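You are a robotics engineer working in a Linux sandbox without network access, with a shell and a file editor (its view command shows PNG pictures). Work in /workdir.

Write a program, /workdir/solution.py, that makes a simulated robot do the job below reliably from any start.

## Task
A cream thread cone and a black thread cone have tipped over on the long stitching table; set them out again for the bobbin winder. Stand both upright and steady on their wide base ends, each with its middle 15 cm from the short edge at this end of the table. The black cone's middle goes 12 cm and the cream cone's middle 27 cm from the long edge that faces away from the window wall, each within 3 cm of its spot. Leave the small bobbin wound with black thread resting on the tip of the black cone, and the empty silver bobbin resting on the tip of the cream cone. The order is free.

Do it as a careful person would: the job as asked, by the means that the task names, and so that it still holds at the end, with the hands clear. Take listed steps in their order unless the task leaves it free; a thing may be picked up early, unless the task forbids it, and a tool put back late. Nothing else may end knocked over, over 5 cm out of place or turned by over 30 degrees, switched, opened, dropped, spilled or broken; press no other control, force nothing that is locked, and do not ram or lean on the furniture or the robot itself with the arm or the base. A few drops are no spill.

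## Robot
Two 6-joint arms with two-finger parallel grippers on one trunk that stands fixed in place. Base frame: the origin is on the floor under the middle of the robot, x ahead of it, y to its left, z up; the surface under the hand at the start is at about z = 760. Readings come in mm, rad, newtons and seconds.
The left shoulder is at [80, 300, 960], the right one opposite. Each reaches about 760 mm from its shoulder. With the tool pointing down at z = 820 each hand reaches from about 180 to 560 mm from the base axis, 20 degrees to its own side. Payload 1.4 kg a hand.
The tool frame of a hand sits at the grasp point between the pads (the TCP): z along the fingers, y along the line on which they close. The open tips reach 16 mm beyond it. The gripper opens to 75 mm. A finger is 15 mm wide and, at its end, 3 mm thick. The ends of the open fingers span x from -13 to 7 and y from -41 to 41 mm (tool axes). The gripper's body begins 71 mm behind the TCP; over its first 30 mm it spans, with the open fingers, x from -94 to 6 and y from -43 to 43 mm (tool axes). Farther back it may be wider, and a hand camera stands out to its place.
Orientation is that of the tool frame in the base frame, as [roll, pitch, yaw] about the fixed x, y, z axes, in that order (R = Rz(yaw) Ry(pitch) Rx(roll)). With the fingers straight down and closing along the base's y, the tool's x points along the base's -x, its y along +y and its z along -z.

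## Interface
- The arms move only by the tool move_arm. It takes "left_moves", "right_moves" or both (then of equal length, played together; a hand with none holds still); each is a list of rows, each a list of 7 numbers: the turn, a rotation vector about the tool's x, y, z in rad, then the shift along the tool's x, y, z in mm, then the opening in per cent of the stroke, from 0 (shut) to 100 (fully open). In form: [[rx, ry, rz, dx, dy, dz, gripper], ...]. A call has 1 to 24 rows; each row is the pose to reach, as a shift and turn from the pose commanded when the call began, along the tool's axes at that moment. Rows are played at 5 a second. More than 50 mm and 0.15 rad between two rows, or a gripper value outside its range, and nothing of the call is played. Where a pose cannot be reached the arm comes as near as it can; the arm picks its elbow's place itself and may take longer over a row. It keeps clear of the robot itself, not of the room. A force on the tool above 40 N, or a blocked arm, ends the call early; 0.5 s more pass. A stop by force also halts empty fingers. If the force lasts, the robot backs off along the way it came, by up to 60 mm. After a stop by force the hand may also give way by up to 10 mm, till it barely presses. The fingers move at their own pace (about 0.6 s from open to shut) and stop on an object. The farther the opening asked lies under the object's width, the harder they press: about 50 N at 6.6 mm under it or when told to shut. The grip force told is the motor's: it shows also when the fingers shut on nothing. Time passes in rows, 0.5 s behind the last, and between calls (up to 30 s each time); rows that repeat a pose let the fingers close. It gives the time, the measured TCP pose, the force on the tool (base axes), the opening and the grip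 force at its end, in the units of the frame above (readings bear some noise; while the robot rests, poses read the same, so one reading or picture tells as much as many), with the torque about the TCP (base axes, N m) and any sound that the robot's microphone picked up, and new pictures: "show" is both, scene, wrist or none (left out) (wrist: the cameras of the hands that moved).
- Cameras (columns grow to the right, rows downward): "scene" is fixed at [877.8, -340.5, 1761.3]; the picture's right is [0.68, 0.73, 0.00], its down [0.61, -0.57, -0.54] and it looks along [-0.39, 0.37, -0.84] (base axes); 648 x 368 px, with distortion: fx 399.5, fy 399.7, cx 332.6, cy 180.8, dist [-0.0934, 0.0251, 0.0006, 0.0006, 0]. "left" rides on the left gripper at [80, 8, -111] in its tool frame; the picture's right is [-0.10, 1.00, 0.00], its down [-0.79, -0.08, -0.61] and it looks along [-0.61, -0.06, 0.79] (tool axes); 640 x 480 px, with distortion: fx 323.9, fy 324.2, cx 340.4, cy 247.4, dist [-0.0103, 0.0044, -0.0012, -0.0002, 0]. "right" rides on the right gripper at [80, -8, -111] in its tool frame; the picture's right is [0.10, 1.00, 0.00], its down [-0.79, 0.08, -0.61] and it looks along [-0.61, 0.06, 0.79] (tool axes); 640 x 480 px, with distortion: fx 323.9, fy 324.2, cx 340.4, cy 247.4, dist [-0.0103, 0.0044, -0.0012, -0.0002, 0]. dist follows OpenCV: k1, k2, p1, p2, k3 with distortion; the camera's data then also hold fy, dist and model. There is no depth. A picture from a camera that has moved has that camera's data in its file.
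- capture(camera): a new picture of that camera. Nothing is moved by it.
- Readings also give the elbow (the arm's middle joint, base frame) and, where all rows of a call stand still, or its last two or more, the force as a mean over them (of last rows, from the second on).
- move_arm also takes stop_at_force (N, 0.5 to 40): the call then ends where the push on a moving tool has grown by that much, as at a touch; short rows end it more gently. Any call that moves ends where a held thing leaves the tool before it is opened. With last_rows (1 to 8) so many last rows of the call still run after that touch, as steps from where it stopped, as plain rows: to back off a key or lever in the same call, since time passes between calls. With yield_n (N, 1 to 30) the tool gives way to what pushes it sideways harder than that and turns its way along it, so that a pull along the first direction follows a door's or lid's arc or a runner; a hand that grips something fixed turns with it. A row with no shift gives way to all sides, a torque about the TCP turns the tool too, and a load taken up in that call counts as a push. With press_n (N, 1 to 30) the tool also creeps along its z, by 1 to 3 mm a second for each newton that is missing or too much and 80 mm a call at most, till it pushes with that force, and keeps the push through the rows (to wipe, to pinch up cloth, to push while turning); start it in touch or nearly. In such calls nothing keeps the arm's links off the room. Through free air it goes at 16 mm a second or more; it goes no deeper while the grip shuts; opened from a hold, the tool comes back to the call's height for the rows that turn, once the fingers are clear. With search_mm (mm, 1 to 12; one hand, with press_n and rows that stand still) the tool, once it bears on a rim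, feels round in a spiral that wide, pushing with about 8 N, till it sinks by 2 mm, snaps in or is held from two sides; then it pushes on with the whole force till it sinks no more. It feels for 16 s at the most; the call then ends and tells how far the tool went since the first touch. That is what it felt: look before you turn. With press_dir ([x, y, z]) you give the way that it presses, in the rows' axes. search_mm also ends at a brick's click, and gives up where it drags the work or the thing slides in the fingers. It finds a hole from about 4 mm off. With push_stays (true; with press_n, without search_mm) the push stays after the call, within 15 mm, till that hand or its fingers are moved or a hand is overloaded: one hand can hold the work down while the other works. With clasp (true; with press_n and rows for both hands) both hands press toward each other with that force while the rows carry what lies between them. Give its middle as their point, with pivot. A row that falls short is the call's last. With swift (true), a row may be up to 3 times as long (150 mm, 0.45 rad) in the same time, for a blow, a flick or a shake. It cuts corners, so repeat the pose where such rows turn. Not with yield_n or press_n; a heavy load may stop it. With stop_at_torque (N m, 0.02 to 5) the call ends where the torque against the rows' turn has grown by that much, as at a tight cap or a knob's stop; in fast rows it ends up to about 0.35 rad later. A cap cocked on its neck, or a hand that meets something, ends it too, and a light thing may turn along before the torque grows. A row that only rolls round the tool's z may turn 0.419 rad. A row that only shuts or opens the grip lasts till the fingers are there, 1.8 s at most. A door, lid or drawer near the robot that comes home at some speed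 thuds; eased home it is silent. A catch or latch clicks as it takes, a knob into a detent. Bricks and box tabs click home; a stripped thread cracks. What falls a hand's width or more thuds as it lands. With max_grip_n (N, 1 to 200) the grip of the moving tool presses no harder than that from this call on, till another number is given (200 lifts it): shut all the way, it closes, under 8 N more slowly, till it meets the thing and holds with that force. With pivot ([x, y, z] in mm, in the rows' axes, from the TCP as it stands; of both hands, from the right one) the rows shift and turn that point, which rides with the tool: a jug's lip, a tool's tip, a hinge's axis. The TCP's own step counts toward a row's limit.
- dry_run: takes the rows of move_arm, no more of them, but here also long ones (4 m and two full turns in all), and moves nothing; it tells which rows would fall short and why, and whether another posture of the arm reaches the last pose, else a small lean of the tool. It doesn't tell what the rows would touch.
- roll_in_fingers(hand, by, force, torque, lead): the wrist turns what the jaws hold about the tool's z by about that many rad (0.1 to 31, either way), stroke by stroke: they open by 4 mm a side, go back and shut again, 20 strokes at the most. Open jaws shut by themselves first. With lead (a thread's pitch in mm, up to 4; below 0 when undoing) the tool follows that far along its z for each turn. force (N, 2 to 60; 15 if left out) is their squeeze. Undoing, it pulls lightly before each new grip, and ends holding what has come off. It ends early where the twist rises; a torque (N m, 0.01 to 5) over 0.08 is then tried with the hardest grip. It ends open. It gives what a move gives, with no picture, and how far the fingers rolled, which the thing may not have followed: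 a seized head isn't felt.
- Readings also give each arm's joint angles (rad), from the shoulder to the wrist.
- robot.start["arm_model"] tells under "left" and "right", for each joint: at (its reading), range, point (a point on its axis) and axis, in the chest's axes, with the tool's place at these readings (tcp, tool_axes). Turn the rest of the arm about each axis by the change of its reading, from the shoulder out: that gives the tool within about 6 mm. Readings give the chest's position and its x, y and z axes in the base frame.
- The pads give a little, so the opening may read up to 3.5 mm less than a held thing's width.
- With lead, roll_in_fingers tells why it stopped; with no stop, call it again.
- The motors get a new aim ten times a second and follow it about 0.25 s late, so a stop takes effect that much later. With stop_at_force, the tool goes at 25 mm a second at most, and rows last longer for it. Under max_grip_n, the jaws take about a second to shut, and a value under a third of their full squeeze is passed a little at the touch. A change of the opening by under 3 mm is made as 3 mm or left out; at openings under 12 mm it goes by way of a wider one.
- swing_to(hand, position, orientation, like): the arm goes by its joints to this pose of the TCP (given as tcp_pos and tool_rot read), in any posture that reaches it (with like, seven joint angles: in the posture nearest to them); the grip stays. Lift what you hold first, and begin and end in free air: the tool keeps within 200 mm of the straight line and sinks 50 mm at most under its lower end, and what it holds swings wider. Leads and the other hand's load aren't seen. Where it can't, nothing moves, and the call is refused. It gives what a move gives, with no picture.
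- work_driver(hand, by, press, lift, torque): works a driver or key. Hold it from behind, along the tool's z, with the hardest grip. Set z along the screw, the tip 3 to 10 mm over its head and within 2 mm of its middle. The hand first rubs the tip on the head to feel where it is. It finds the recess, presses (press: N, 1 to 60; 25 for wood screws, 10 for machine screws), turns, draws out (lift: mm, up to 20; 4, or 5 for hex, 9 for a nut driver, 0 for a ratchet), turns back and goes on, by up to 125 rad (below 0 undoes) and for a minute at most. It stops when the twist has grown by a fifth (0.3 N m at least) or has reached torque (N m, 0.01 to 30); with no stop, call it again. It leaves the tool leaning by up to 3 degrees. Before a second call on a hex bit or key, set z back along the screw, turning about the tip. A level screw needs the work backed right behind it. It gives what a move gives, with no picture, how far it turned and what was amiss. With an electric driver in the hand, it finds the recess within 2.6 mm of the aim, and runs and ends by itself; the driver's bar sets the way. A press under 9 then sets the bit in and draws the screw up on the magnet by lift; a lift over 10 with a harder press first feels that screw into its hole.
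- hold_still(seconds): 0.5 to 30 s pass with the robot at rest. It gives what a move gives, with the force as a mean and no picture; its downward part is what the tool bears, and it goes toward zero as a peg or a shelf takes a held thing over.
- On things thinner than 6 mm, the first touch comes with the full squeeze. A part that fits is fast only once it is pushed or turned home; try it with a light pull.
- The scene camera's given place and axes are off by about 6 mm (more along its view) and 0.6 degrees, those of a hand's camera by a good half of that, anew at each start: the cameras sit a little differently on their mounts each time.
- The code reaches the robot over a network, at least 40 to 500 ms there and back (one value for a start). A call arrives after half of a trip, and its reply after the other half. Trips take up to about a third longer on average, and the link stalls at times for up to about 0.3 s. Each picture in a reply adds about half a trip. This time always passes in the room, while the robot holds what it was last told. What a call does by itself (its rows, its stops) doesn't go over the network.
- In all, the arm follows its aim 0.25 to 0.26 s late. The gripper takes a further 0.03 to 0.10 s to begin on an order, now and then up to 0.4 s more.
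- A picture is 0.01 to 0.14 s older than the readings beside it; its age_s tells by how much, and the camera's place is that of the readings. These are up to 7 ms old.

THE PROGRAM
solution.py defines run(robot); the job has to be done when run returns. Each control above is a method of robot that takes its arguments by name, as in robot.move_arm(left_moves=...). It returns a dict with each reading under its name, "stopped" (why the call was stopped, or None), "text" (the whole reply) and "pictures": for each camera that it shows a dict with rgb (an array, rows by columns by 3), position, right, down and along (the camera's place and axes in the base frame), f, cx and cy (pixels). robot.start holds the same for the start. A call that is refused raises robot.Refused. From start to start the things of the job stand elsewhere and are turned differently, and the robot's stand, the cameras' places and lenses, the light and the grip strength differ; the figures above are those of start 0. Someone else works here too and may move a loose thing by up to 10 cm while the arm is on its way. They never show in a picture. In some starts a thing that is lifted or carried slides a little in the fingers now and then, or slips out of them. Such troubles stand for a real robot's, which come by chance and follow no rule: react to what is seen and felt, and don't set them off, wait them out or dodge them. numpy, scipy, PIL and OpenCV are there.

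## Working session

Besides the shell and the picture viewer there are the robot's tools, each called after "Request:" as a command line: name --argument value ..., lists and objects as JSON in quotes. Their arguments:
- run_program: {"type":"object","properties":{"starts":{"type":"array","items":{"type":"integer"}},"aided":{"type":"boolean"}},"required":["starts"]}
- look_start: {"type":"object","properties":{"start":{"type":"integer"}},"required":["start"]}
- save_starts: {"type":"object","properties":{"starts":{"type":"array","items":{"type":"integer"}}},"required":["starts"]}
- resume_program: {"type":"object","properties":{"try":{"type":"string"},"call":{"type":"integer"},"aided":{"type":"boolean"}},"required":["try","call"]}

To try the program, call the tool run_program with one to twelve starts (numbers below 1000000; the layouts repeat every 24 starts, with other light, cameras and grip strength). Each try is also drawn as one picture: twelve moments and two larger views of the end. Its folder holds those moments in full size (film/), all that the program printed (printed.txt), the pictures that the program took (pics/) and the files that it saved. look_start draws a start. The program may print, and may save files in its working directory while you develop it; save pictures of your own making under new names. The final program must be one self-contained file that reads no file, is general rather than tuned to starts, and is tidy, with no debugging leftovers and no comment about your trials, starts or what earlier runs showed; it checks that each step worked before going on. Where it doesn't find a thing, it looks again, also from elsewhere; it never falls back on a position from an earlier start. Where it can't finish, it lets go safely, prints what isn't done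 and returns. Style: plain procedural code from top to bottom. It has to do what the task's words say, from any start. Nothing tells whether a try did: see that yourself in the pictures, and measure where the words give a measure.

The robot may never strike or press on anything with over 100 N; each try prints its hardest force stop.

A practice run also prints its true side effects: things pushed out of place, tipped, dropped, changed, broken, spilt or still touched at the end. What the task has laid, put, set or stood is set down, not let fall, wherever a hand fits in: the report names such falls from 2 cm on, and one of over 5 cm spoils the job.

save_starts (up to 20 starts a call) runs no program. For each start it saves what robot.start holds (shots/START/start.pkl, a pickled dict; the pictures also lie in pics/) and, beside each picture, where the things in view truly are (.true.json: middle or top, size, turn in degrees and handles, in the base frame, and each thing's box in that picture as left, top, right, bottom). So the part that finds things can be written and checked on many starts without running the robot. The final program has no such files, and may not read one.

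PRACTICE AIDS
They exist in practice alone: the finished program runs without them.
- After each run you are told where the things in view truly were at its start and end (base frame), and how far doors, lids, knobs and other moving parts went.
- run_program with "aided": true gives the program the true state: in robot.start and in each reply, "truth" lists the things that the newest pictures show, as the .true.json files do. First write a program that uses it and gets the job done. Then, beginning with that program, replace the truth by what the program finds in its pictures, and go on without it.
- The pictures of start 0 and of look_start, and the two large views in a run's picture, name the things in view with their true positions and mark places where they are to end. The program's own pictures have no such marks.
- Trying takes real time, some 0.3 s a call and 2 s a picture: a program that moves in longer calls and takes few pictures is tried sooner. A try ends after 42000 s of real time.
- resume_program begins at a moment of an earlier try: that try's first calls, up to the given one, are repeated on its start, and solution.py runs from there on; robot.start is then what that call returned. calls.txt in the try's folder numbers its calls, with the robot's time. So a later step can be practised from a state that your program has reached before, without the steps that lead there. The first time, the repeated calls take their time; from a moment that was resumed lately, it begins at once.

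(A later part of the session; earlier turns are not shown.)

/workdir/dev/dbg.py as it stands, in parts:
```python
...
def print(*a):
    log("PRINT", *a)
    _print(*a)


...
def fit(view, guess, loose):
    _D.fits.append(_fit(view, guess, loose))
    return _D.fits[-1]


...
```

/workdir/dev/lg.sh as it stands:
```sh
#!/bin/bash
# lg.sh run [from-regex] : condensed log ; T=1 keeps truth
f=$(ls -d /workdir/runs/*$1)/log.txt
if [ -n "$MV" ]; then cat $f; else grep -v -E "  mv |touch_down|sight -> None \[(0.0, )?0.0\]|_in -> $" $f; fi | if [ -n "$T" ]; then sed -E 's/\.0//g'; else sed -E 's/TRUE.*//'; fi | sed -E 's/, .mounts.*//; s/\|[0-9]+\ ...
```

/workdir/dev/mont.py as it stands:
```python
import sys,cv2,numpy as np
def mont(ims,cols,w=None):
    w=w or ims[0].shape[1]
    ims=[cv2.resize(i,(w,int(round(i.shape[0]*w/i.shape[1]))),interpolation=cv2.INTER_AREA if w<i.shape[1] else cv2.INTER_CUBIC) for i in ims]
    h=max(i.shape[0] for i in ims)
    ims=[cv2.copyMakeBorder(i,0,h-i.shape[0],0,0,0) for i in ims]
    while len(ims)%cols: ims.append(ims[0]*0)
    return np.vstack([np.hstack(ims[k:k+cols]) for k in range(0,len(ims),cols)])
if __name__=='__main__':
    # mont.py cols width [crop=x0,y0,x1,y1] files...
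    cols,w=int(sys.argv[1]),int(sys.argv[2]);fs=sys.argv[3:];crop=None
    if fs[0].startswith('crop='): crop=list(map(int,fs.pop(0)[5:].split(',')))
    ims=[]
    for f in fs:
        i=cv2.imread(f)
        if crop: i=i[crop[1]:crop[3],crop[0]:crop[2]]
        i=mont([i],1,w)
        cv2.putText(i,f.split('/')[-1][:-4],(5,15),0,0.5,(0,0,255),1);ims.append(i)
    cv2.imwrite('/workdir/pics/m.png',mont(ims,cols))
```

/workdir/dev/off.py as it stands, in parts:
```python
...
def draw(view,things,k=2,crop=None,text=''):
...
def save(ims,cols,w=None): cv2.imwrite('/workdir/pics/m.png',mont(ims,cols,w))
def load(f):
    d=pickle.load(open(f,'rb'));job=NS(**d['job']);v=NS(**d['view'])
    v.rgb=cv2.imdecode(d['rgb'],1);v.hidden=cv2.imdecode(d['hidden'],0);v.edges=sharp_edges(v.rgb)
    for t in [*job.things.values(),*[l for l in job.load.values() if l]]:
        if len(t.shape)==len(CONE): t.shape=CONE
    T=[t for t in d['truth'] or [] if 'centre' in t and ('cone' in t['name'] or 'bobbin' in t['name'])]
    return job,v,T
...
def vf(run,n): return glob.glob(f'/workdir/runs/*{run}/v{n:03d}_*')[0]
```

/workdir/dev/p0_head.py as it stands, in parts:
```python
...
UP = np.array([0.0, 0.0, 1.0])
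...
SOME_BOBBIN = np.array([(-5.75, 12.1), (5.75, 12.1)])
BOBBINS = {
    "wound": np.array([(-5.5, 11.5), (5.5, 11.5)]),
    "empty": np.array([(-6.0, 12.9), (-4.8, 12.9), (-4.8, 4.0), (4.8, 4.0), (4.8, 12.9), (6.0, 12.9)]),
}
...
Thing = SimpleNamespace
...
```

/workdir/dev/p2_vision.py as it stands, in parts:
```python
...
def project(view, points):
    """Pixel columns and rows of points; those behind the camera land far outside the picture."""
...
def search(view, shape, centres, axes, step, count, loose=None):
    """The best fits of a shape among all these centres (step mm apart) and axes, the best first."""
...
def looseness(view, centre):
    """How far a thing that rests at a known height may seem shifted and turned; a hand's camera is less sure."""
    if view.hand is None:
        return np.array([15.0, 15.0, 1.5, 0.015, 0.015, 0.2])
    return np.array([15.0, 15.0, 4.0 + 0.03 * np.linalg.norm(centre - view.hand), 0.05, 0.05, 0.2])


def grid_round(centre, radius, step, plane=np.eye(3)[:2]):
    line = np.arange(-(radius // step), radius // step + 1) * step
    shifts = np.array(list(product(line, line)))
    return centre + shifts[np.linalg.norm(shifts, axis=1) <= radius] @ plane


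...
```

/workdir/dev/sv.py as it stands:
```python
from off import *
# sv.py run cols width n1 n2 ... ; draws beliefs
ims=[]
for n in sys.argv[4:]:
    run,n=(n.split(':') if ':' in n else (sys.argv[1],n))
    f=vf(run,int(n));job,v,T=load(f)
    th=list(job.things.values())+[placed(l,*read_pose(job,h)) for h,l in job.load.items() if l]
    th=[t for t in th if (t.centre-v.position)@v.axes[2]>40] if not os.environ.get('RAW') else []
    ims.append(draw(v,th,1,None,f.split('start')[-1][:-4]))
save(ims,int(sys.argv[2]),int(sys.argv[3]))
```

```bash
cd /workdir/dev; W=190 ./lg.sh 018_start120 "attend_to === empty" | head -50; echo ......; T=1 W=230 ./lg.sh 018_start123 "attend_to === (empty|wound)" | grep -v "^.*check_load ->" | sed -E 's/thread \[[^]]*\] [0-9]+;? ?//g' | head -120
```

```text
[319] attend_to === empty
[319] pick_up === empty ['tip', 'aside']
[319] plan_grasp -> empty ['tip', 'aside'] right cost -1.54 [ 509.3 -344.5  779.4] head -60 lean 30 op 48.0 room 25
[325]   LOOK 58 right hover_over [1] 
[325] take_in -> ([], 'clutter', 8
[325] sight -> (0.37 [ 501.4 -348.5  770.9] ax [  6   3 100]) moved [-10.2  -0.    1.6]
[325] plan_grasp -> empty ['tip', 'aside'] right cost -1.62 [ 499.1 -344.5  780.9] head -60 lean 30 op 48.0 room 24
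[330]   LOOK 59 right hover_over [1] 
[330] sight -> (0.40 [ 505.7 -345.5  765. ] ax [ 6  9 99]) moved [ 4.3  3.  -5.9]
[333]   LOOK 60 right reach_round [1] 
[333] sight -> None [(0.33), (0.33), (0.22)]
[333] PRINT Setback: the empty bobbin is not where it was.
[333] recover === 
[336] attend_to === empty
[336] hunt === empty
[339]   LOOK 61 right hunt [2] 
[339] bobbins_in -> (0.61 [ 491.4 -349.8  766.3] ax [  4   1 100])
[339] take_in -> (['empty'], 'clutter', 12
[339] pick_up === empty ['tip', 'aside']
[339] plan_grasp -> empty ['tip', 'aside'] right cost -1.30 [ 489.1 -345.8  776.3] head -60 lean 30 op 48.0 room 23
[343]   LOOK 62 right hover_over [2] 
[343] take_in -> ([], 'clutter', 7
[343] sight -> None [(0.06), (0.36), (0.24)]
[343] PRINT Setback: the empty bobbin is not where it was.
[343] recover === 
[343] attend_to === empty
[343] hunt === empty
[346]   LOOK 63 right hunt [3] 
[346] take_in -> ([], 'clutter', 0
[351]   LOOK 64 right hunt [2] 
[351] take_in -> ([], 'clutter', 20
[354]   LOOK 65 right hunt [1] 
[354] sight -> None [(0.02)]
[354] sight -> None [(0.02), (0.09), (0.08)]
[354] take_in -> ([], 'clutter', 21
[359]   LOOK 66 right hunt [2] 
[359] sight -> None [(0.06), (0.06), (0.06)]
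[359] sight -> (0.41 [378.1   4.1 803.4] ax [  3   6 100]) moved [-22.5   0.  -17.8]
[359] bobbins_in -> (0.59 [ 508.2 -357.1  777.1] ax [  1   2 100])
[359] take_in -> (['empty'], 'clutter', 8
[359] pick_up === empty ['tip', 'aside']
[359] plan_grasp -> empty ['tip', 'aside'] right cost -1.66 [ 505.9 -353.1  787.2] head -60 lean 30 op 48.0 room 19
[367]   LOOK 67 right hover_over [1] 
[367] take_in -> ([], 'clutter', 8
[367] sight -> (0.40 [ 498.5 -345.5  773.1] ax [  5   1 100]) moved [-9.7 11.6 -4. ]
[367] plan_grasp -> empty ['tip', 'aside'] right cost -1.92 [ 496.1 -341.5  783.2] head -60 lean 30 op 48.0 room 26
[372]   LOOK 68 right hover_over [2] 
[372] sight -> (0.39 [ 503.7 -343.7  765.9] ax [  6   3 100]) moved [ 5.2  1.8 -7.2]
[375]   LOOK 69 right reach_round [1] 
[375] sight -> (0.37 [ 507.5 -342.9  764.3] ax [  6   6 100]) moved [ 3.8  0.8 -1.6]
......
[147] attend_to === wound
[147] pick_up === wound ['tip', 'aside']
[147] plan_grasp -> wound ['tip', 'aside'] right cost -2.30 [ 506.2 -276.9  787.5] head 12 lean 15 op 48 room 38
[152]   LOOK 24 right hover_over [1] TRUE empty  [519, -267, 766] 0; bobbin [280, 125, 765] 0; 
[152] sight -> None [(0.3), (0.3), (0.3)]
[152] bobbins_in -> (0.83 [ 509.1 -272.   766.3] ax [  5   3 100])
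[152] take_in -> (['wound'], 'clutter', 6
[152] plan_grasp -> wound ['tip', 'aside'] right cost -2.48 [ 507.2 -272.4  777.1] head 12 lean 15 op 48 room 41
[157]   LOOK 25 right hover_over [2] TRUE empty  [549, -352, 766] 0; bobbin [280, 125, 765] 0; 
[157] sight -> None [(03)]
[157] PRINT Setback: the wound bobbin is not where it was.
[157] recover === 
[161] attend_to === empty
[161] pick_up === empty ['tip', 'aside']
[161] plan_grasp -> empty ['tip', 'aside'] right cost -1.84 [270.5 116.  749.2] head 72 lean 15 op 48 room 37
[168]   LOOK 26 right hover_over [1] TRUE empty  [549, -352, 766] 0; bobbin [280, 125, 765] 0
[168] sight -> None [(0.29), (0.29), (09)]
[168] sight -> None [(0.29), (09), 0]
[168] bobbins_in -> (0.78 [287.3 117.5 753.2] ax [ -1   0 100])
[168] take_in -> (['empty'], 'clutter', 0
[168] plan_grasp -> empty ['tip', 'aside'] right cost -2.13 [286.4 115.9 764.1] head 60 lean 15 op 48 room 34
[174]   LOOK 27 right hover_over [1] TRUE empty  [549, -352, 766] 0; bobbin [280, 125, 765] 0
[174] sight -> (0.81 [290.9 121.6 756.9] ax [  1   3 100]) moved [3.5 4.1 3.7]
[176]   LOOK 28 right reach_round [4] TRUE empty  [549, -352, 766] 0; bobbin [280, 125, 765] 0
[176] sight -> (0.73 [290.1 122.9 758.4] ax [  1   4 100]) moved [-0.7  1.4  1.5]
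[180]   LOOK 29 right reach_round [2] TRUE empty  [549, -352, 766] 0; bobbin [280, 125, 765] 0
[180] sight -> (0.71 [289.5 123.7 758.6] ax [  1   4 100]) moved [-0.6  0.7  0.2]
[187]   LOOK 30 right reach_round [7] TRUE empty  [549, -352, 766] 0; bobbin [280, 125, 765] 0
[187] sight -> (0.69 [288.7 123.2 759.2] ax [  1   5 100]) moved [ 2.5  5.9 -6.1]
[187] reach_round -> (00 [ 1.   2.  11.4] ax [-30   1 -95])
[192] name_by_feel -> ('empty', 23, 'wound')
[194]   LOOK 31 right check_load [2] TRUE empty  [549, -352, 766] 0; bobbin [282, 125, 791] 0
[201]   LOOK 32 right check_load [6] TRUE empty  [549, -352, 766] 0; bobbin [404, 26, 941] 3
[201] carry -> tip [402.9  19.6 914.8] head 4 lean 17
[201]   LOOK 33 right check_load [1] TRUE empty  [549, -352, 766] 0; bobbin [404, 26, 941] 3
[201] sight -> (0.60 [405.7   5.5 823.9] ax [  1   5 100]) moved [ -2.3 -10.2  -9.3]
[201] place_over_tip -> (None, ([ -4.4,  -9.8, -44. ]))
[204]   LOOK 34 right check_load [1] TRUE empty  [549, -352, 766] 0; bobbin [399, 16, 906] 3
[204] sight -> (0.61 [406.3   7.5 822.4] ax [  0   5 100]) moved [ 0.6  2.  -1.5]
[204] place_over_tip -> (None, ([  1.8,   2. , -11.8]))
[214]   LOOK 35 right check_load [5] TRUE empty  [549, -352, 766] 0; bobbin [401, 18, 891] 4
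[214] sight -> (0.58 [407.1   9.4 823.1] ax [ -3   5 100]) moved [0.8 1.9 0.6]
[214] place_over_tip -> ((899.3), ([ 5.7,  1.9, -0.9]))
[220]   LOOK 36 right check_load [1] TRUE empty  [549, -352, 766] 0; bobbin [408, 22, 891] 3
[220] sight -> (0.63 [406.4   8.8 822.7] ax [  0   5 100]) moved [-0.7 -0.7 -0.4]
[220] place_over_tip -> ((899.3), ([-0.4, -2.6, -1.3]))
[220] let_go === right
[225] check_bobbin === wound right
[225]   LOOK 37 right check_bobbin [14] TRUE empty  [549, -352, 766] 0; bobbin [407, 22, 890] 0
[225] sight -> (0.52 [404.7   6.6 823.4] ax [  1   6 100]) moved [-1.7 -2.2  0.7]
[225] bobbin_on_tip -> (0.67 [408.9  13.  889.1] ax [  2   5 100]) off [ 3.3  2.7 -2.5]
[225] attend_to === empty
[225] hunt === empty
[231]   LOOK 38 right hunt [4] TRUE empty  [549, -352, 766] 0; bobbin [407, 22, 890] 0; 
[231] sight -> None [(0.11), (0.19), (07)]
[231] bobbins_in -> (0.78 [ 537.1 -355.5  769.8] ax [ -3   3 100])
[231] take_in -> (['empty'], 'clutter', 11
[231] pick_up === empty ['tip', 'aside']
[231] plan_grasp -> empty ['tip', 'aside'] right cost -14 [ 534.  -352.   779.8] head -48 lean 30 op 48 room 10
[236]   LOOK 39 right hover_over [1] TRUE empty  [549, -352, 766] 0; bobbin [407, 22, 890] 0; 
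[236] bobbins_in -> (0.71 [ 536.4 -349.8  768.4] ax [  1   3 100])
[236] take_in -> (['empty'], 'clutter', 9
[236] plan_grasp -> empty ['tip', 'aside'] right cost -1.24 [ 534.  -345.8  778.4] head -60 lean 30 op 48 room 19
[242]   LOOK 40 right hover_over [6] TRUE empty  [549, -352, 766] 0; bobbin [407, 22, 890] 0; 
[242] sight -> (0.44 [ 542.3 -348.4  767.8] ax [  1   2 100]) moved [ 6.   1.4 -0.6]
[245]   LOOK 41 right reach_round [8] TRUE empty  [549, -352, 766] 0; bobbin [407, 22, 890] 0; 
[245] sight -> None [(0.35), (0.35), (0.15)]
[245] PRINT Setback: the empty bobbin is not where it was.
[245] recover === 
[249] attend_to === empty
[249] hunt === empty
[252]   LOOK 42 right hunt [2] TRUE empty  [549, -352, 766] 0; bobbin [407, 22, 890] 0; 
[252] bobbins_in -> (0.77 [ 534.9 -353.   765.1] ax [ -2   4 100])
[252] take_in -> (['empty'], 'clutter', 2
[252] pick_up === empty ['tip', 'aside']
[252] plan_grasp -> empty ['tip', 'aside'] right cost -1.65 [ 532.6 -349.   775.2] head -60 lean 30 op 48 room 16
[257]   LOOK 43 right hover_over [13] TRUE empty  [549, -352, 766] 0; bobbin [407, 22, 890] 0; 
[257] take_in -> ([], 'clutter', 12
[257] sight -> None [(0.31), (0.31), (0.17)]
[257] PRINT Setback: the empty bobbin is not where it was.
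[257] recover === 
[257] attend_to === empty
[257] hunt === empty
[261]   LOOK 44 right hunt [1] TRUE empty  [549, -352, 766] 0; bobbin [407, 22, 890] 0; 
[261] bobbins_in -> (0.78 [ 534.5 -355.5  764.4] ax [ -1   4 100])
[261] take_in -> (['empty'], 'clutter', 2
[261] pick_up === empty ['tip', 'aside']
[261] plan_grasp -> empty ['tip', 'aside'] right cost -1.32 [ 532.2 -351.5  774.5] head -60 lean 30 op 48 room 15
[266]   LOOK 45 right hover_over [13] TRUE empty  [549, -352, 766] 0; bobbin [407, 22, 890] 0; 
[266] take_in -> ([], 'clutter', 11
[266] sight -> None [(0.34), (0.34), (0.14)]
[266] PRINT Setback: the empty bobbin is not where it was.
[266] recover === 
[266] attend_to === empty
[266] hunt === empty
[270]   LOOK 46 right hunt [2] TRUE empty  [549, -352, 766] 0; bobbin [407, 22, 890] 0; 
[270] bobbins_in -> (0.77 [ 534.6 -355.7  764. ] ax [ -1   3 100])
[270] take_in -> (['empty'], 'clutter', 2
[270] pick_up === empty ['tip', 'aside']
[270] plan_grasp -> empty ['tip', 'aside'] right cost -18 [ 532.3 -351.7  774. ] head -60 lean 30 op 48 room 14
[275]   LOOK 47 right hover_over [1] TRUE empty  [549, -352, 766] 0; bobbin [407, 22, 890] 0; 
[275] take_in -> ([], 'clutter', 11
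[275] sight -> None [(06), (0.36), (0.18)]
[275] PRINT Setback: the empty bobbin is not where it was.
[275] recover === 
[275] attend_to === empty
[275] hunt === empty
[279]   LOOK 48 right hunt [1] TRUE empty  [549, -352, 766] 0; bobbin [407, 22, 890] 0; 
[279] bobbins_in -> (0.77 [ 534.  -355.2  764.3] ax [ -2   3 100])
[279] take_in -> (['empty'], 'clutter', 2
[279] pick_up === empty ['tip', 'aside']
[279] plan_grasp -> empty ['tip', 'aside'] right cost -1.60 [ 531.7 -351.2  774.3] head -60 lean 30 op 48 room 15
[284]   LOOK 49 right hover_over [3] TRUE empty  [549, -352, 766] 0; bobbin [407, 22, 890] 0; 
[284] take_in -> ([], 'clutter', 11
[284] sight -> None [(05), (0.32), (0.1)]
[284] PRINT Setback: the empty bobbin is not where it was.
[284] recover === 
[284] attend_to === empty
[284] hunt === empty
[288]   LOOK 50 right hunt [1] TRUE empty  [549, -352, 766] 0; bobbin [407, 22, 890] 0; 
```

```bash
cd /workdir/dev; export OMP_NUM_THREADS=1 OPENBLAS_NUM_THREADS=1; RAW=1 python3 sv.py 018_start120 3 600 58 59 60 018_start123:40 018_start123:41 018_start123:43
```

```text
(no output)
```

View /workdir/pics/m.png

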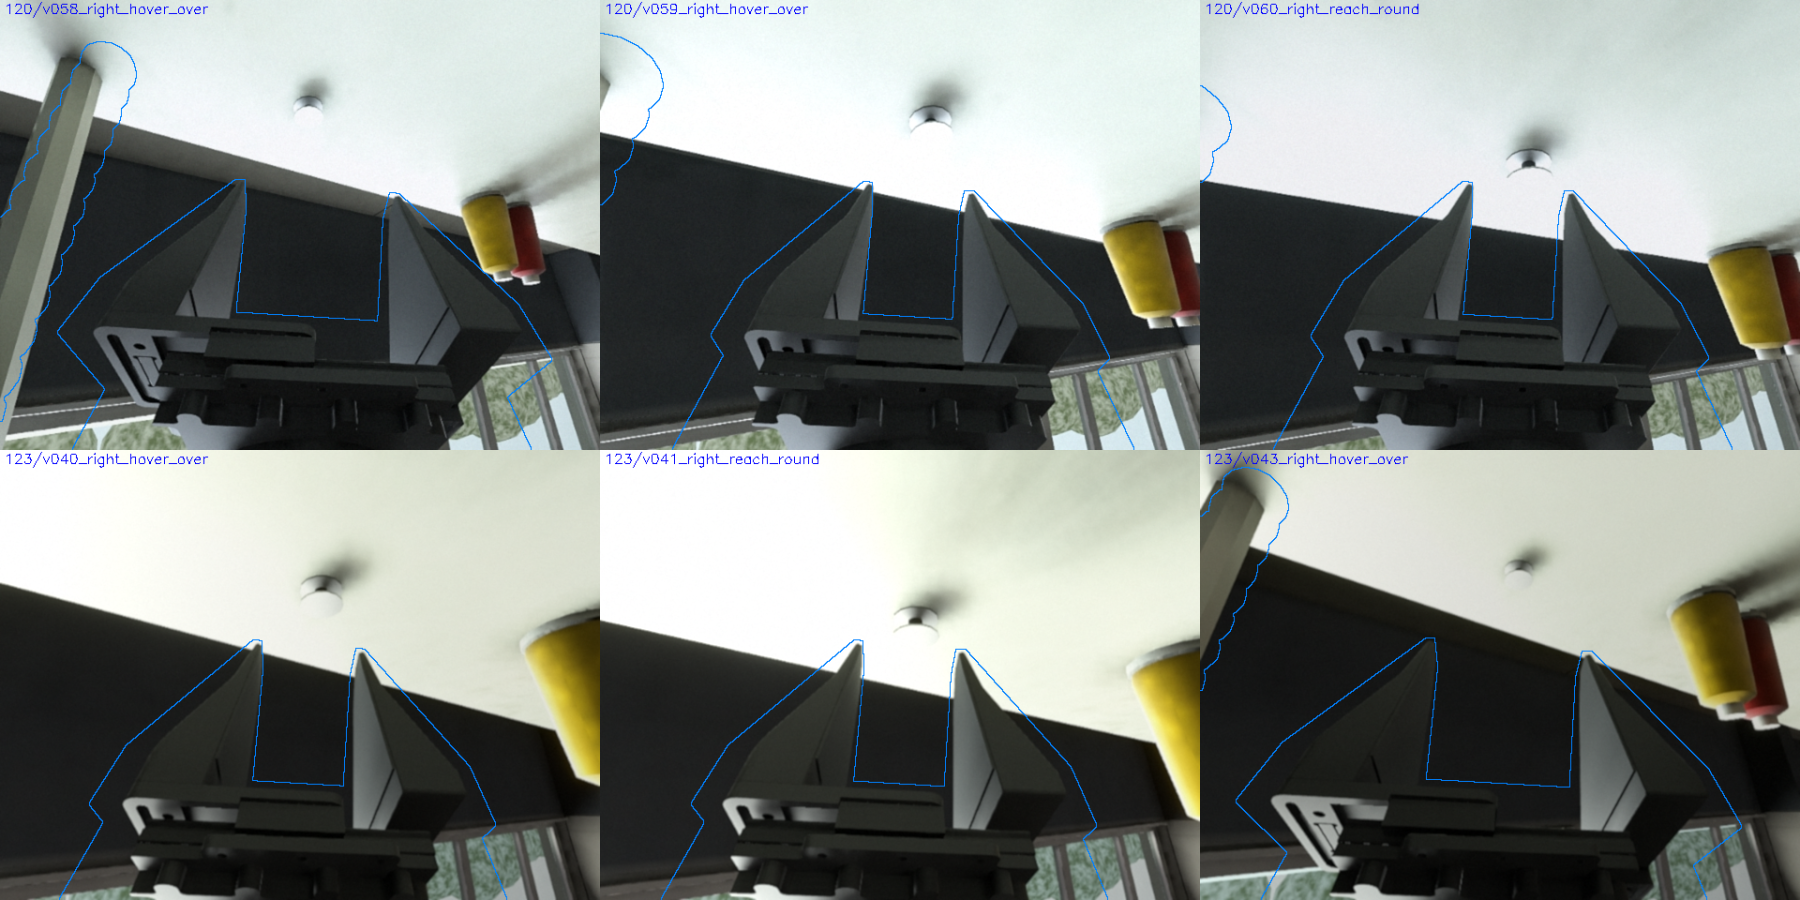

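```bash
cd /workdir/dev; export OMP_NUM_THREADS=1 OPENBLAS_NUM_THREADS=1; cat > t47.py <<'E'
from off import *
ims=[]
for a in sys.argv[2:]:
    run,n=a.split(':');job,v,T=load(vf(run,int(n)));t=job.things[sys.argv[1]];o=[]
    for sh in (SOME_BOBBIN,BOBBINS['empty'],BOBBINS['wound']):
        g=Thing(shape=sh,centre=t.centre,axis=UP)
        r=max([fit(v,g,looseness(v,t.centre))]+search(v,sh,grid_round(t.centre,30.,2.),[UP],2.,2),key=lambda x:x.score)
        o.append(f'{r.score:.2f} {r.centre-t.centre}')
        if sh is not BOBBINS['wound']: ims.append(draw(v,[r],4,(*project(v,r.centre),70,70),a[-8:]))
    print(a,o)
save(ims,6)
E
python3 t47.py empty 018_start120:{58,59,60,62,67,68,69} 018_start123:{39,40,41,43,45}
```

```text
018_start120:58 ['0.34 [-10.4   0.5   1.9]', '0.42 [-5.9 -7.1 -4.9]', '0.34 [-12.6   4.3   5.7]']
018_start120:59 ['0.38 [ 2.8  4.5 -5.2]', '0.45 [ 5.7  1.  -7.2]', '0.40 [-0.3  8.9 -0.7]']
018_start120:60 ['0.34 [ 2.6  2.3 -1.7]', '0.47 [ 6.5 -3.  -5.8]', '0.34 [0.  6.2 1.1]']
018_start120:62 ['0.34 [9.8 2.4 0.7]', '0.37 [14.1 -3.9 -5.6]', '0.34 [6.6 7.  5.6]']
018_start120:67 ['0.40 [-9.8 11.8 -3.8]', '0.38 [-6.3  6.3 -9.6]', '0.40 [-12.9  16.9   2.1]']
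018_start120:68 ['0.37 [ 5.   2.2 -6.5]', '0.43 [ 8.  -1.3 -8.5]', '0.40 [ 2.6  5.6 -3.4]']
018_start120:69 ['0.37 [ 4.2  0.4 -2. ]', '0.49 [ 7.8 -4.3 -5.6]', '0.37 [2.  3.8 0.3]']
018_start123:39 ['0.71 [-1.1  6.1 -0.9]', '0.64 [ 4.4  0.9 -7.9]', '0.71 [-7.3 11.8  6.9]']
018_start123:40 ['0.45 [ 6.   1.5 -0.6]', '0.42 [ 9.1 -3.3 -4.8]', '0.44 [2.7 6.5 4. ]']
018_start123:41 ['0.35 [ 2.1 -0.5 -2.2]', '0.42 [ 4.9 -4.7 -4.9]', '0.35 [-0.6  4.   1. ]']
018_start123:43 ['0.32 [3.7 5.2 5.9]', '0.34 [6.5 0.8 1.6]', '0.31 [ 0.4 10.3 11.1]']
018_start123:45 ['0.34 [3.9 7.3 6.4]', '0.34 [7.1 2.3 1.1]', '0.33 [ 0.1 13.2 12.4]']
```

View /workdir/pics/m.png

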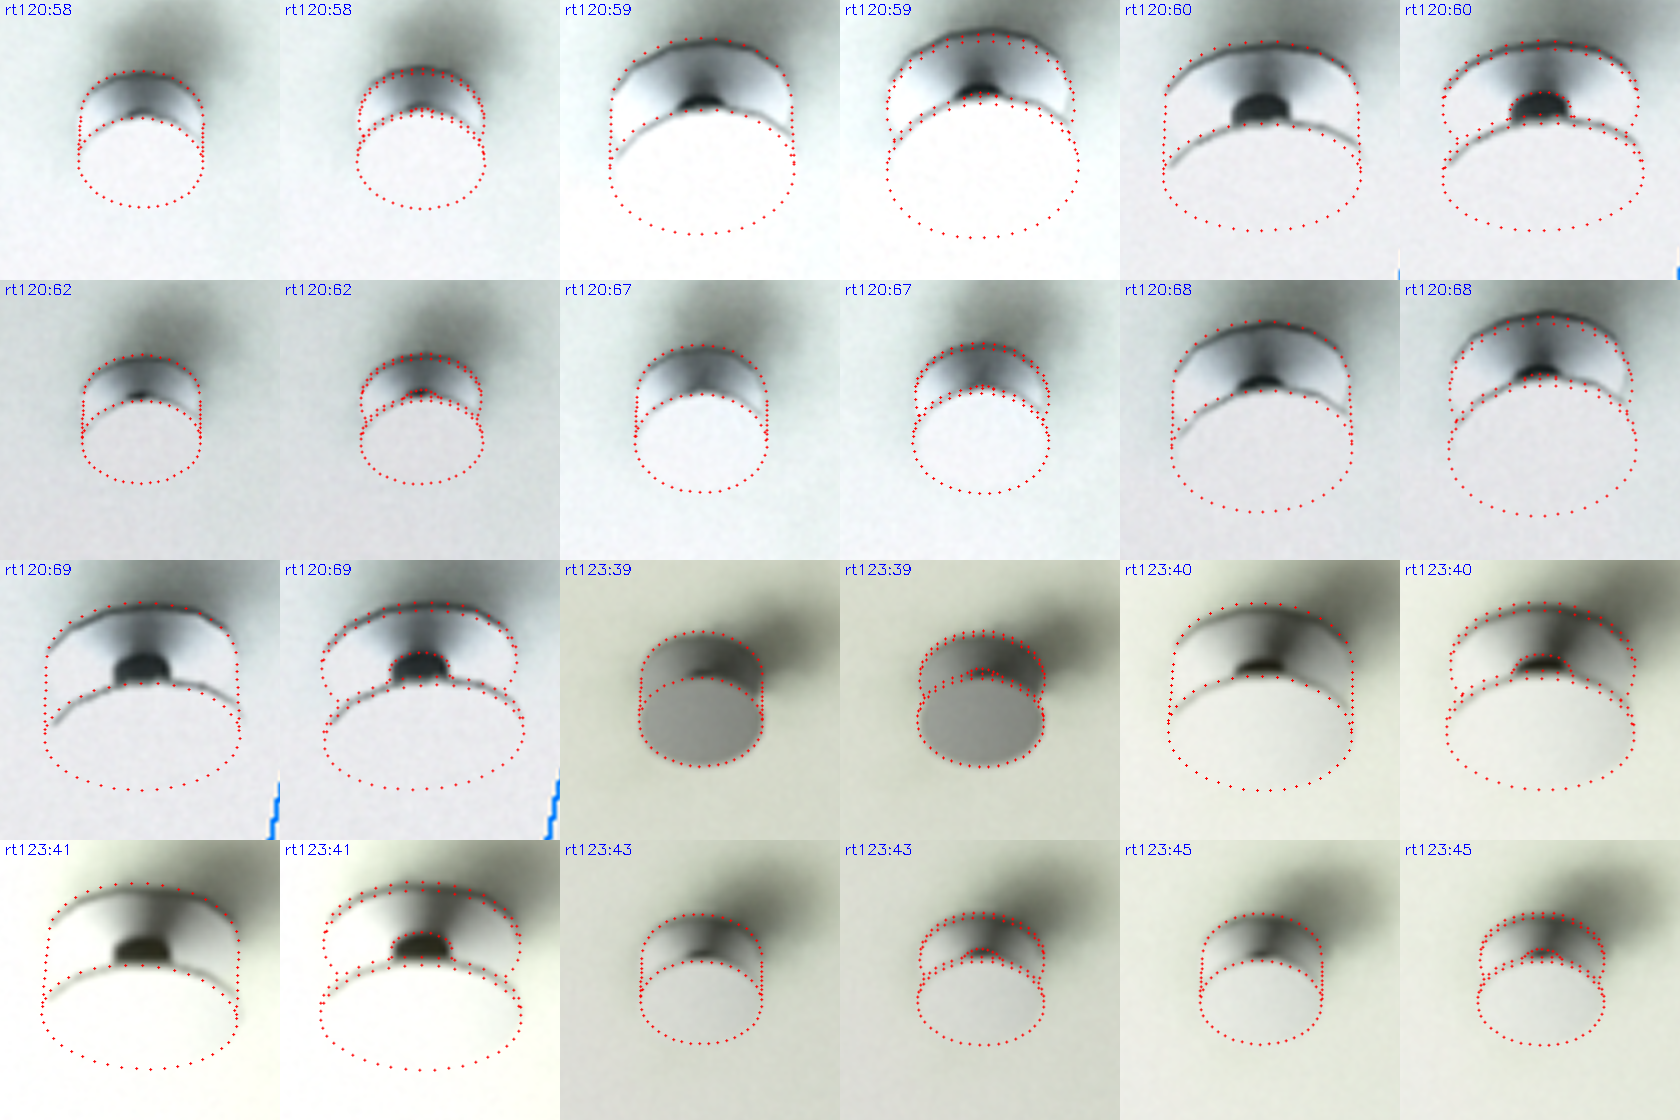

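```bash
cd /workdir/dev; T=1 W=240 ./lg.sh 018_start121 "attend_to === wound" | grep -v "^.*check_load ->" | sed -E 's/thread \[[^]]*\] [0-9]+;? ?//g' | awk '/attend_to === wound/{c++} c>=1' | grep -v "sight -> None \[" | head -170
```

```text
[232] attend_to === wound
[232] pick_up === wound ['tip', 'aside']
[232] plan_grasp -> wound ['tip', 'aside'] left cost -1.64 [590.4  80.2 763. ] head -24 lean 30 op 48 room 37
[238]   LOOK 37 left hover_over [5] TRUE empty  [658, -236, 766] 0; bobbin [583, 73, 765] 0
[238] bobbins_in -> (0.67 [591.2  60.2 765.2] ax [ -3   2 100])
[238] take_in -> (['wound'], 'clutter', 4
[238] plan_grasp -> wound ['tip', 'aside'] left cost -1.82 [587.   62.1 775.2] head -24 lean 30 op 48 room 23
[243]   LOOK 38 left hover_over [4] TRUE empty  [658, -236, 766] 0; bobbin [653, 53, 765] 0
[243] PRINT Setback: the wound bobbin is not where it was.
[243] recover === 
[247] attend_to === empty
[247] pick_up === empty ['tip', 'aside']
[247] plan_grasp -> empty ['tip', 'aside'] right cost -1.31 [ 653.2 -229.5  784.7] head -0 lean 30 op 48 room 14
[257]   LOOK 39 right hover_over [15] TRUE empty  [658, -236, 766] 0; bobbin [653, 53, 765] 0
[257] bobbins_in -> (0.79 [ 650.  -237.5  772.3] ax [  2   2 100])
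[257] take_in -> (['empty'], 'clutter', 14
[257] plan_grasp -> empty ['tip', 'aside'] right cost -1.76 [ 645.5 -236.6  782.4] head -12 lean 30 op 48 room 16
[262]   LOOK 40 right hover_over [3] TRUE empty  [658, -236, 766] 0; bobbin [653, 53, 765] 0; 
[262] sight -> (0.76 [ 650.8 -236.9  771.1] ax [  3   2 100]) moved [ 0.8  0.6 -1.2]
[265]   LOOK 41 right reach_round [12] TRUE empty  [658, -236, 766] 0; bobbin [653, 53, 765] 0; 
[265] sight -> (0.67 [ 650.9 -236.   770.1] ax [  2   2 100]) moved [ 0.1  0.9 -1.1]
[270]   LOOK 42 right reach_round [7] TRUE empty  [658, -236, 766] 0; bobbin [653, 53, 765] 0; 
[270] sight -> (0.52 [ 651.3 -235.2  768.2] ax [  2   3 100]) moved [ 0.4  0.8 -1.8]
[270] reach_round -> (00 [-0.7  0.7 13.3] ax [-52   3 -85])
[275] name_by_feel -> ('empty', 25, 'empty')
[277]   LOOK 43 right check_load [4] TRUE empty  [658, -237, 793] 1; bobbin [653, 53, 765] 0; 
[284]   LOOK 44 right check_load [8] TRUE empty  [404, -79, 928] 2; bobbin [653, 53, 765] 0
[284] carry -> tip [395.1 -77.6 906.7] head -4 lean 32
[284]   LOOK 45 right check_load [18] TRUE empty  [404, -79, 928] 2; bobbin [653, 53, 765] 0
[284] sight -> (0.65 [405.3 -81.3 825.3] ax [  1   3 100]) moved [-1.  -0.9 -1.5]
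[284] place_over_tip -> (None, ([  2.1,   0.3, -34.6]))
[290]   LOOK 46 right check_load [13] TRUE empty  [405, -77, 903] 2; bobbin [653, 53, 765] 0
[290] sight -> (0.63 [405.7 -81.3 825.5] ax [  0   3 100]) moved [ 0.4 -0.1  0.2]
[290] place_over_tip -> (None, ([ 0.7, -0.6, -9.6]))
[295]   LOOK 47 right check_load [6] TRUE empty  [410, -76, 893] 3; bobbin [653, 53, 765] 0
[295] sight -> (0.63 [405.5 -81.  824.7] ax [  0   3 100]) moved [-0.2  0.3 -0.8]
[295] place_over_tip -> ((903.6), ([-3. , -2.1, -1. ]))
[300]   LOOK 48 right check_load [6] TRUE empty  [407, -79, 891] 2; bobbin [653, 53, 765] 0
[300] sight -> (0.63 [405.7 -81.1 824.7] ax [  0   3 100]) moved [ 0.1 -0.1 -0. ]
[300] place_over_tip -> ((903.6), ([0.9, 1.6, 0.4]))
[300] let_go === right
[306] check_bobbin === empty right
[306]   LOOK 49 right check_bobbin [4] TRUE empty  [407, -79, 891] 0; bobbin [653, 53, 765] 0
[306] sight -> (0.48 [405.8 -82.4 825.7] ax [  0   3 100]) moved [ 0.2 -1.2  1. ]
[306] bobbin_on_tip -> (0.75 [407.5 -81.6 891.3] ax [  1   3 100]) off [ 1.8 -1.5 -2.7]
[306] attend_to === wound
[306] hunt === wound
[316]   LOOK 50 left hunt [2] TRUE empty  [407, -79, 891] 0; bobbin [653, 53, 765] 0
[316] bobbins_in -> (0.58 [667.5  45.  762.1] ax [ -2   2 100])
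[316] take_in -> (['wound'], 'clutter', 5
[316] pick_up === wound ['tip', 'aside']
[316] plan_grasp -> wound ['tip', 'aside'] left cost -0.84 [660.6  46.4 770.6] head -12 lean 45 op 48 room 9
[321]   LOOK 51 left hover_over [7] TRUE empty  [407, -79, 891] 0; bobbin [653, 53, 765] 0
[321] bobbins_in -> (0.71 [669.3  40.5 767.6] ax [ -3   4 100])
[321] take_in -> (['wound'], 'clutter', 7
[321] plan_grasp -> wound ['tip', 'aside'] left cost -0.73 [662.4  42.  776.1] head -12 lean 45 op 48 room 13
[327]   LOOK 52 left hover_over [5] TRUE empty  [407, -79, 891] 0; bobbin [653, 53, 765] 0
[327] sight -> (0.59 [661.8  44.6 768.2] ax [ -3   4 100]) moved [-7.5  4.   0.6]
[329]   LOOK 53 left reach_round [2] TRUE empty  [407, -79, 891] 0; bobbin [653, 53, 765] 0
[329] sight -> (0.62 [670.9  46.6 767.9] ax [-9  8 99]) moved [ 9.2  2.  -0.3]
[334]   LOOK 54 left reach_round [3] TRUE empty  [407, -79, 891] 0; bobbin [653, 53, 765] 0
[334] sight -> (0.58 [675.5  46.6 766.2] ax [-11   8  99]) moved [ 4.6  0.  -1.7]
[345]   LOOK 55 left reach_round [2] TRUE empty  [407, -79, 891] 0; bobbin [653, 53, 765] 0
[345] sight -> (0.69 [674.2  44.7 768. ] ax [-13   9  99]) moved [27.5 -9.1 -4.8]
[345] reach_round -> (00 [ 3.3  0.2 10.6] ax [-61   5 -79])
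[349] name_by_feel -> ('wound', 22.4, 'wound')
[351]   LOOK 56 left check_load [17] TRUE empty  [407, -79, 891] 0; bobbin [653, 51, 785] 1
[351] carry -> None
[351] put_aside === left
[351] PRINT Setback: no clear way for the left arm.
[351] recover === 
[351] put_aside === left
[351] PRINT While drawing back: no clear way for the left arm.
[357] let_go === left
[364] attend_to === wound
[364] pick_up === wound ['tip', 'aside']
[364] plan_grasp -> wound ['tip', 'aside'] left cost -1.64 [656.7  42.9 782.4] head -12 lean 45 op 48 room 20
[368]   LOOK 57 left hover_over [5] TRUE empty  [407, -79, 891] 0; bobbin [661, 46, 765] 0
[368] bobbins_in -> (0.73 [677.5  32.6 767.4] ax [ -4   4 100])
[368] take_in -> (['wound'], 'clutter', 10
[368] plan_grasp -> wound ['tip', 'aside'] left cost 06 [671.   35.4 775.9] head -24 lean 45 op 38 room 10
[375]   LOOK 58 left hover_over [2] TRUE empty  [407, -79, 891] 0; bobbin [661, 46, 765] 0
[375] sight -> (0.60 [669.7  34.4 768. ] ax [-7  9 99]) moved [-7.7  1.9  0.6]
[381]   LOOK 59 left reach_round [7] TRUE empty  [407, -79, 891] 0; bobbin [661, 46, 765] 0
[381] sight -> (0.66 [674.9  34.  769.3] ax [-9 10 99]) moved [ 5.2 -0.4  1.3]
[386]   LOOK 60 left reach_round [8] TRUE empty  [407, -79, 891] 0; bobbin [661, 46, 765] 0
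[386] PRINT Setback: the wound bobbin is not where it was.
[386] recover === 
[389] attend_to === wound
[389] hunt === wound
[402]   LOOK 61 right hunt [2] TRUE empty  [407, -79, 891] 0; bobbin [661, 46, 765] 0
[402] bobbins_in -> (0.60 [673.2  49.3 755.3] ax [ -3   1 100])
[402] take_in -> (['wound'], 'clutter', 9
[402] pick_up === wound ['tip', 'aside']
[402] plan_grasp -> wound ['tip', 'aside'] left cost -04 [666.3  50.8 763.8] head -12 lean 45 op 48 room 2
[414]   LOOK 62 left hover_over [16] TRUE empty  [407, -79, 891] 0; bobbin [661, 46, 765] 0
[414] bobbins_in -> (0.69 [679.5  31.3 765.7] ax [ -4   4 100])
[414] take_in -> (['wound'], 'clutter', 8
[414] plan_grasp -> wound ['tip', 'aside'] left cost 0.41 [671.6  33.  773.3] head -12 lean 52 op 48 room -6
[420]   LOOK 63 left hover_over [3] TRUE empty  [407, -79, 891] 0; bobbin [661, 46, 765] 0
[420] sight -> (0.57 [675.7  37.4 768.1] ax [-9  9 99]) moved [-3.8  6.1  2.4]
[422]   LOOK 64 left reach_round [6] TRUE empty  [407, -79, 891] 0; bobbin [661, 46, 765] 0
[422] sight -> (0.68 [681.   39.1 769.4] ax [-9 10 99]) moved [5.3 1.7 1.3]
[427]   LOOK 65 left reach_round [2] TRUE empty  [407, -79, 891] 0; bobbin [661, 46, 765] 0
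[427] sight -> (0.56 [678.7  40.3 770.2] ax [-9  5 99]) moved [-2.3  1.3  0.8]
[437]   LOOK 66 left reach_round [8] TRUE empty  [407, -79, 891] 0; bobbin [661, 46, 765] 0
[437] sight -> (0.47 [628.9  54.1 775.5] ax [  1   5 100]) moved [10.1 -0.7  1. ]
[444]   LOOK 67 left reach_round [6] TRUE empty  [407, -79, 891] 0; bobbin [661, 46, 765] 0
[444] sight -> (0.57 [677.6  39.3 770.8] ax [ -8   5 100]) moved [ 4.  -3.9 -2.9]
[452]   LOOK 68 left reach_round [3] TRUE empty  [407, -79, 891] 0; bobbin [661, 46, 765] 0
[452] sight -> (0.50 [633.6  54.7 775.3] ax [  1   5 100]) moved [2.1 2.7 1. ]
[459]   LOOK 69 left reach_round [2] TRUE empty  [407, -79, 891] 0; bobbin [661, 46, 765] 0
[459] sight -> (0.59 [679.5  38.7 771.3] ax [-8  7 99]) moved [19.2 -9.5 -2.8]
[459] PRINT Setback: the fingers do not get round the wound bobbin.
[459] recover === 
[463] attend_to === wound
[463] pick_up === wound ['tip', 'aside']
[463] plan_grasp -> wound ['tip', 'aside'] left cost -1.60 [627.2  52.2 783.8] head -0 lean 38 op 48 room 31
[467]   LOOK 70 left hover_over [3] TRUE empty  [407, -79, 891] 0; bobbin [661, 46, 765] 0
[467] bobbins_in -> (0.64 [675.   36.  764.2] ax [ -4   3 100])
[467] take_in -> (['wound'], 'clutter', 4
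[467] plan_grasp -> wound ['tip', 'aside'] left cost -06 [668.1  37.5 772.7] head -12 lean 45 op 48 room 9
[474]   LOOK 71 left hover_over [8] TRUE empty  [407, -79, 891] 0; bobbin [661, 46, 765] 0
[474] sight -> (0.60 [670.9  40.1 768.5] ax [ -3   5 100]) moved [-4.1  4.1  4.3]
[477]   LOOK 72 left reach_round [13] TRUE empty  [407, -79, 891] 0; bobbin [661, 46, 765] 0
[477] sight -> (0.61 [679.2  39.  767.8] ax [-9  8 99]) moved [ 8.2 -1.1 -0.6]
[482]   LOOK 73 left reach_round [2] TRUE empty  [407, -79, 891] 0; bobbin [661, 46, 765] 0
[482] sight -> (0.59 [679.2  38.6 767.8] ax [-12  10  99]) moved [ 0.  -0.4 -0.1]
[491]   LOOK 74 left reach_round [4] TRUE empty  [407, -79, 891] 0; bobbin [661, 46, 765] 0
[491] sight -> (0.65 [680.3  36.  768.2] ax [-10   8  99]) moved [27.5 -9.7 -5.7]
[491] reach_round -> (00 [ 2.9  0.9 11. ] ax [-62   5 -78])
[496] name_by_feel -> ('wound', 22.2, 'wound')
[498]   LOOK 75 left check_load [4] TRUE empty  [407, -79, 891] 0; bobbin [660, 43, 789] 2
[498] carry -> None
[498] put_aside === left
[498] PRINT Setback: no clear way for the left arm.
[498] recover === 
[498] put_aside === left
[498] PRINT While drawing back: no clear way for the left arm.
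[504] let_go === left
[511] attend_to === wound
[511] pick_up === wound ['tip', 'aside']
[511] plan_grasp -> wound ['tip', 'aside'] left cost -0.69 [670.2  32.8 782.7] head -24 lean 52 op 48 room 4
[515]   LOOK 76 left hover_over [3] TRUE empty  [407, -79, 891] 0; bobbin [669, 38, 765] 0
[515] bobbins_in -> (0.72 [683.9  25.5 768.2] ax [ -3   4 100])
[515] take_in -> (['wound'], 'clutter', 9
[515] plan_grasp -> wound ['tip', 'aside'] left cost 02 [676.5  28.7 775.7] head -24 lean 52 op 48 room -3
[521]   LOOK 77 left hover_over [6] TRUE empty  [407, -79, 891] 0; bobbin [669, 38, 765] 0
[521] sight -> (0.59 [679.3  25.9 769.3] ax [-7  9 99]) moved [-4.6  0.4  1.2]
[525]   LOOK 78 left reach_round [3] TRUE empty  [407, -79, 891] 0; bobbin [669, 38, 765] 0
[525] sight -> (0.70 [684.6  25.  771.1] ax [-9  9 99]) moved [ 5.4 -0.9  1.7]
[530]   LOOK 79 left reach_round [2] TRUE empty  [407, -79, 891] 0; bobbin [669, 38, 765] 0; 
[530] sight -> (0.59 [684.1  26.6 770.8] ax [-9  6 99]) moved [-0.6  1.6 -0.2]
[540]   LOOK 80 left reach_round [5] TRUE empty  [407, -79, 891] 0; bobbin [669, 38, 765] 0
[540] sight -> (0.43 [662.5  41.1 774.8] ax [ -9   3 100]) moved [22.7 -8.   0.1]
[547]   LOOK 81 left reach_round [7] TRUE empty  [407, -79, 891] 0; bobbin [669, 38, 765] 0
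[547] sight -> (0.57 [684.2  28.1 771.7] ax [-8  6 99]) moved [15.  -9.6 -2.8]
[555]   LOOK 82 left reach_round [3] TRUE empty  [407, -79, 891] 0; bobbin [669, 38, 765] 0
[555] sight -> (0.45 [661.5  43.  775. ] ax [ -8  -1 100]) moved [22.9 -9.6  0.2]
[563]   LOOK 83 left reach_round [4] TRUE empty  [407, -79, 891] 0; bobbin [669, 38, 765] 0
[563] sight -> (0.61 [684.6  25.8 771.5] ax [ -8   4 100]) moved [ 10.8 -10.9  -3. ]
[563] PRINT Setback: the fingers do not get round the wound bobbin.
[563] recover === 
[567] attend_to === wound
[567] pick_up === wound ['tip', 'aside']
[567] plan_grasp -> wound ['tip', 'aside'] left cost -1.89 [625.6  55.7 784.7] head -0 lean 38 op 48 room 29
[571]   LOOK 84 left hover_over [10] TRUE empty  [407, -79, 891] 0; bobbin [669, 38, 765] 0
[571] bobbins_in -> (0.64 [683.5  27.9 765.1] ax [ -3   3 100])
[571] take_in -> (['wound'], 'clutter', 3
[571] plan_grasp -> wound ['tip', 'aside'] left cost 0.48 [675.6  29.6 772.6] head -12 lean 52 op 48 room -6
```

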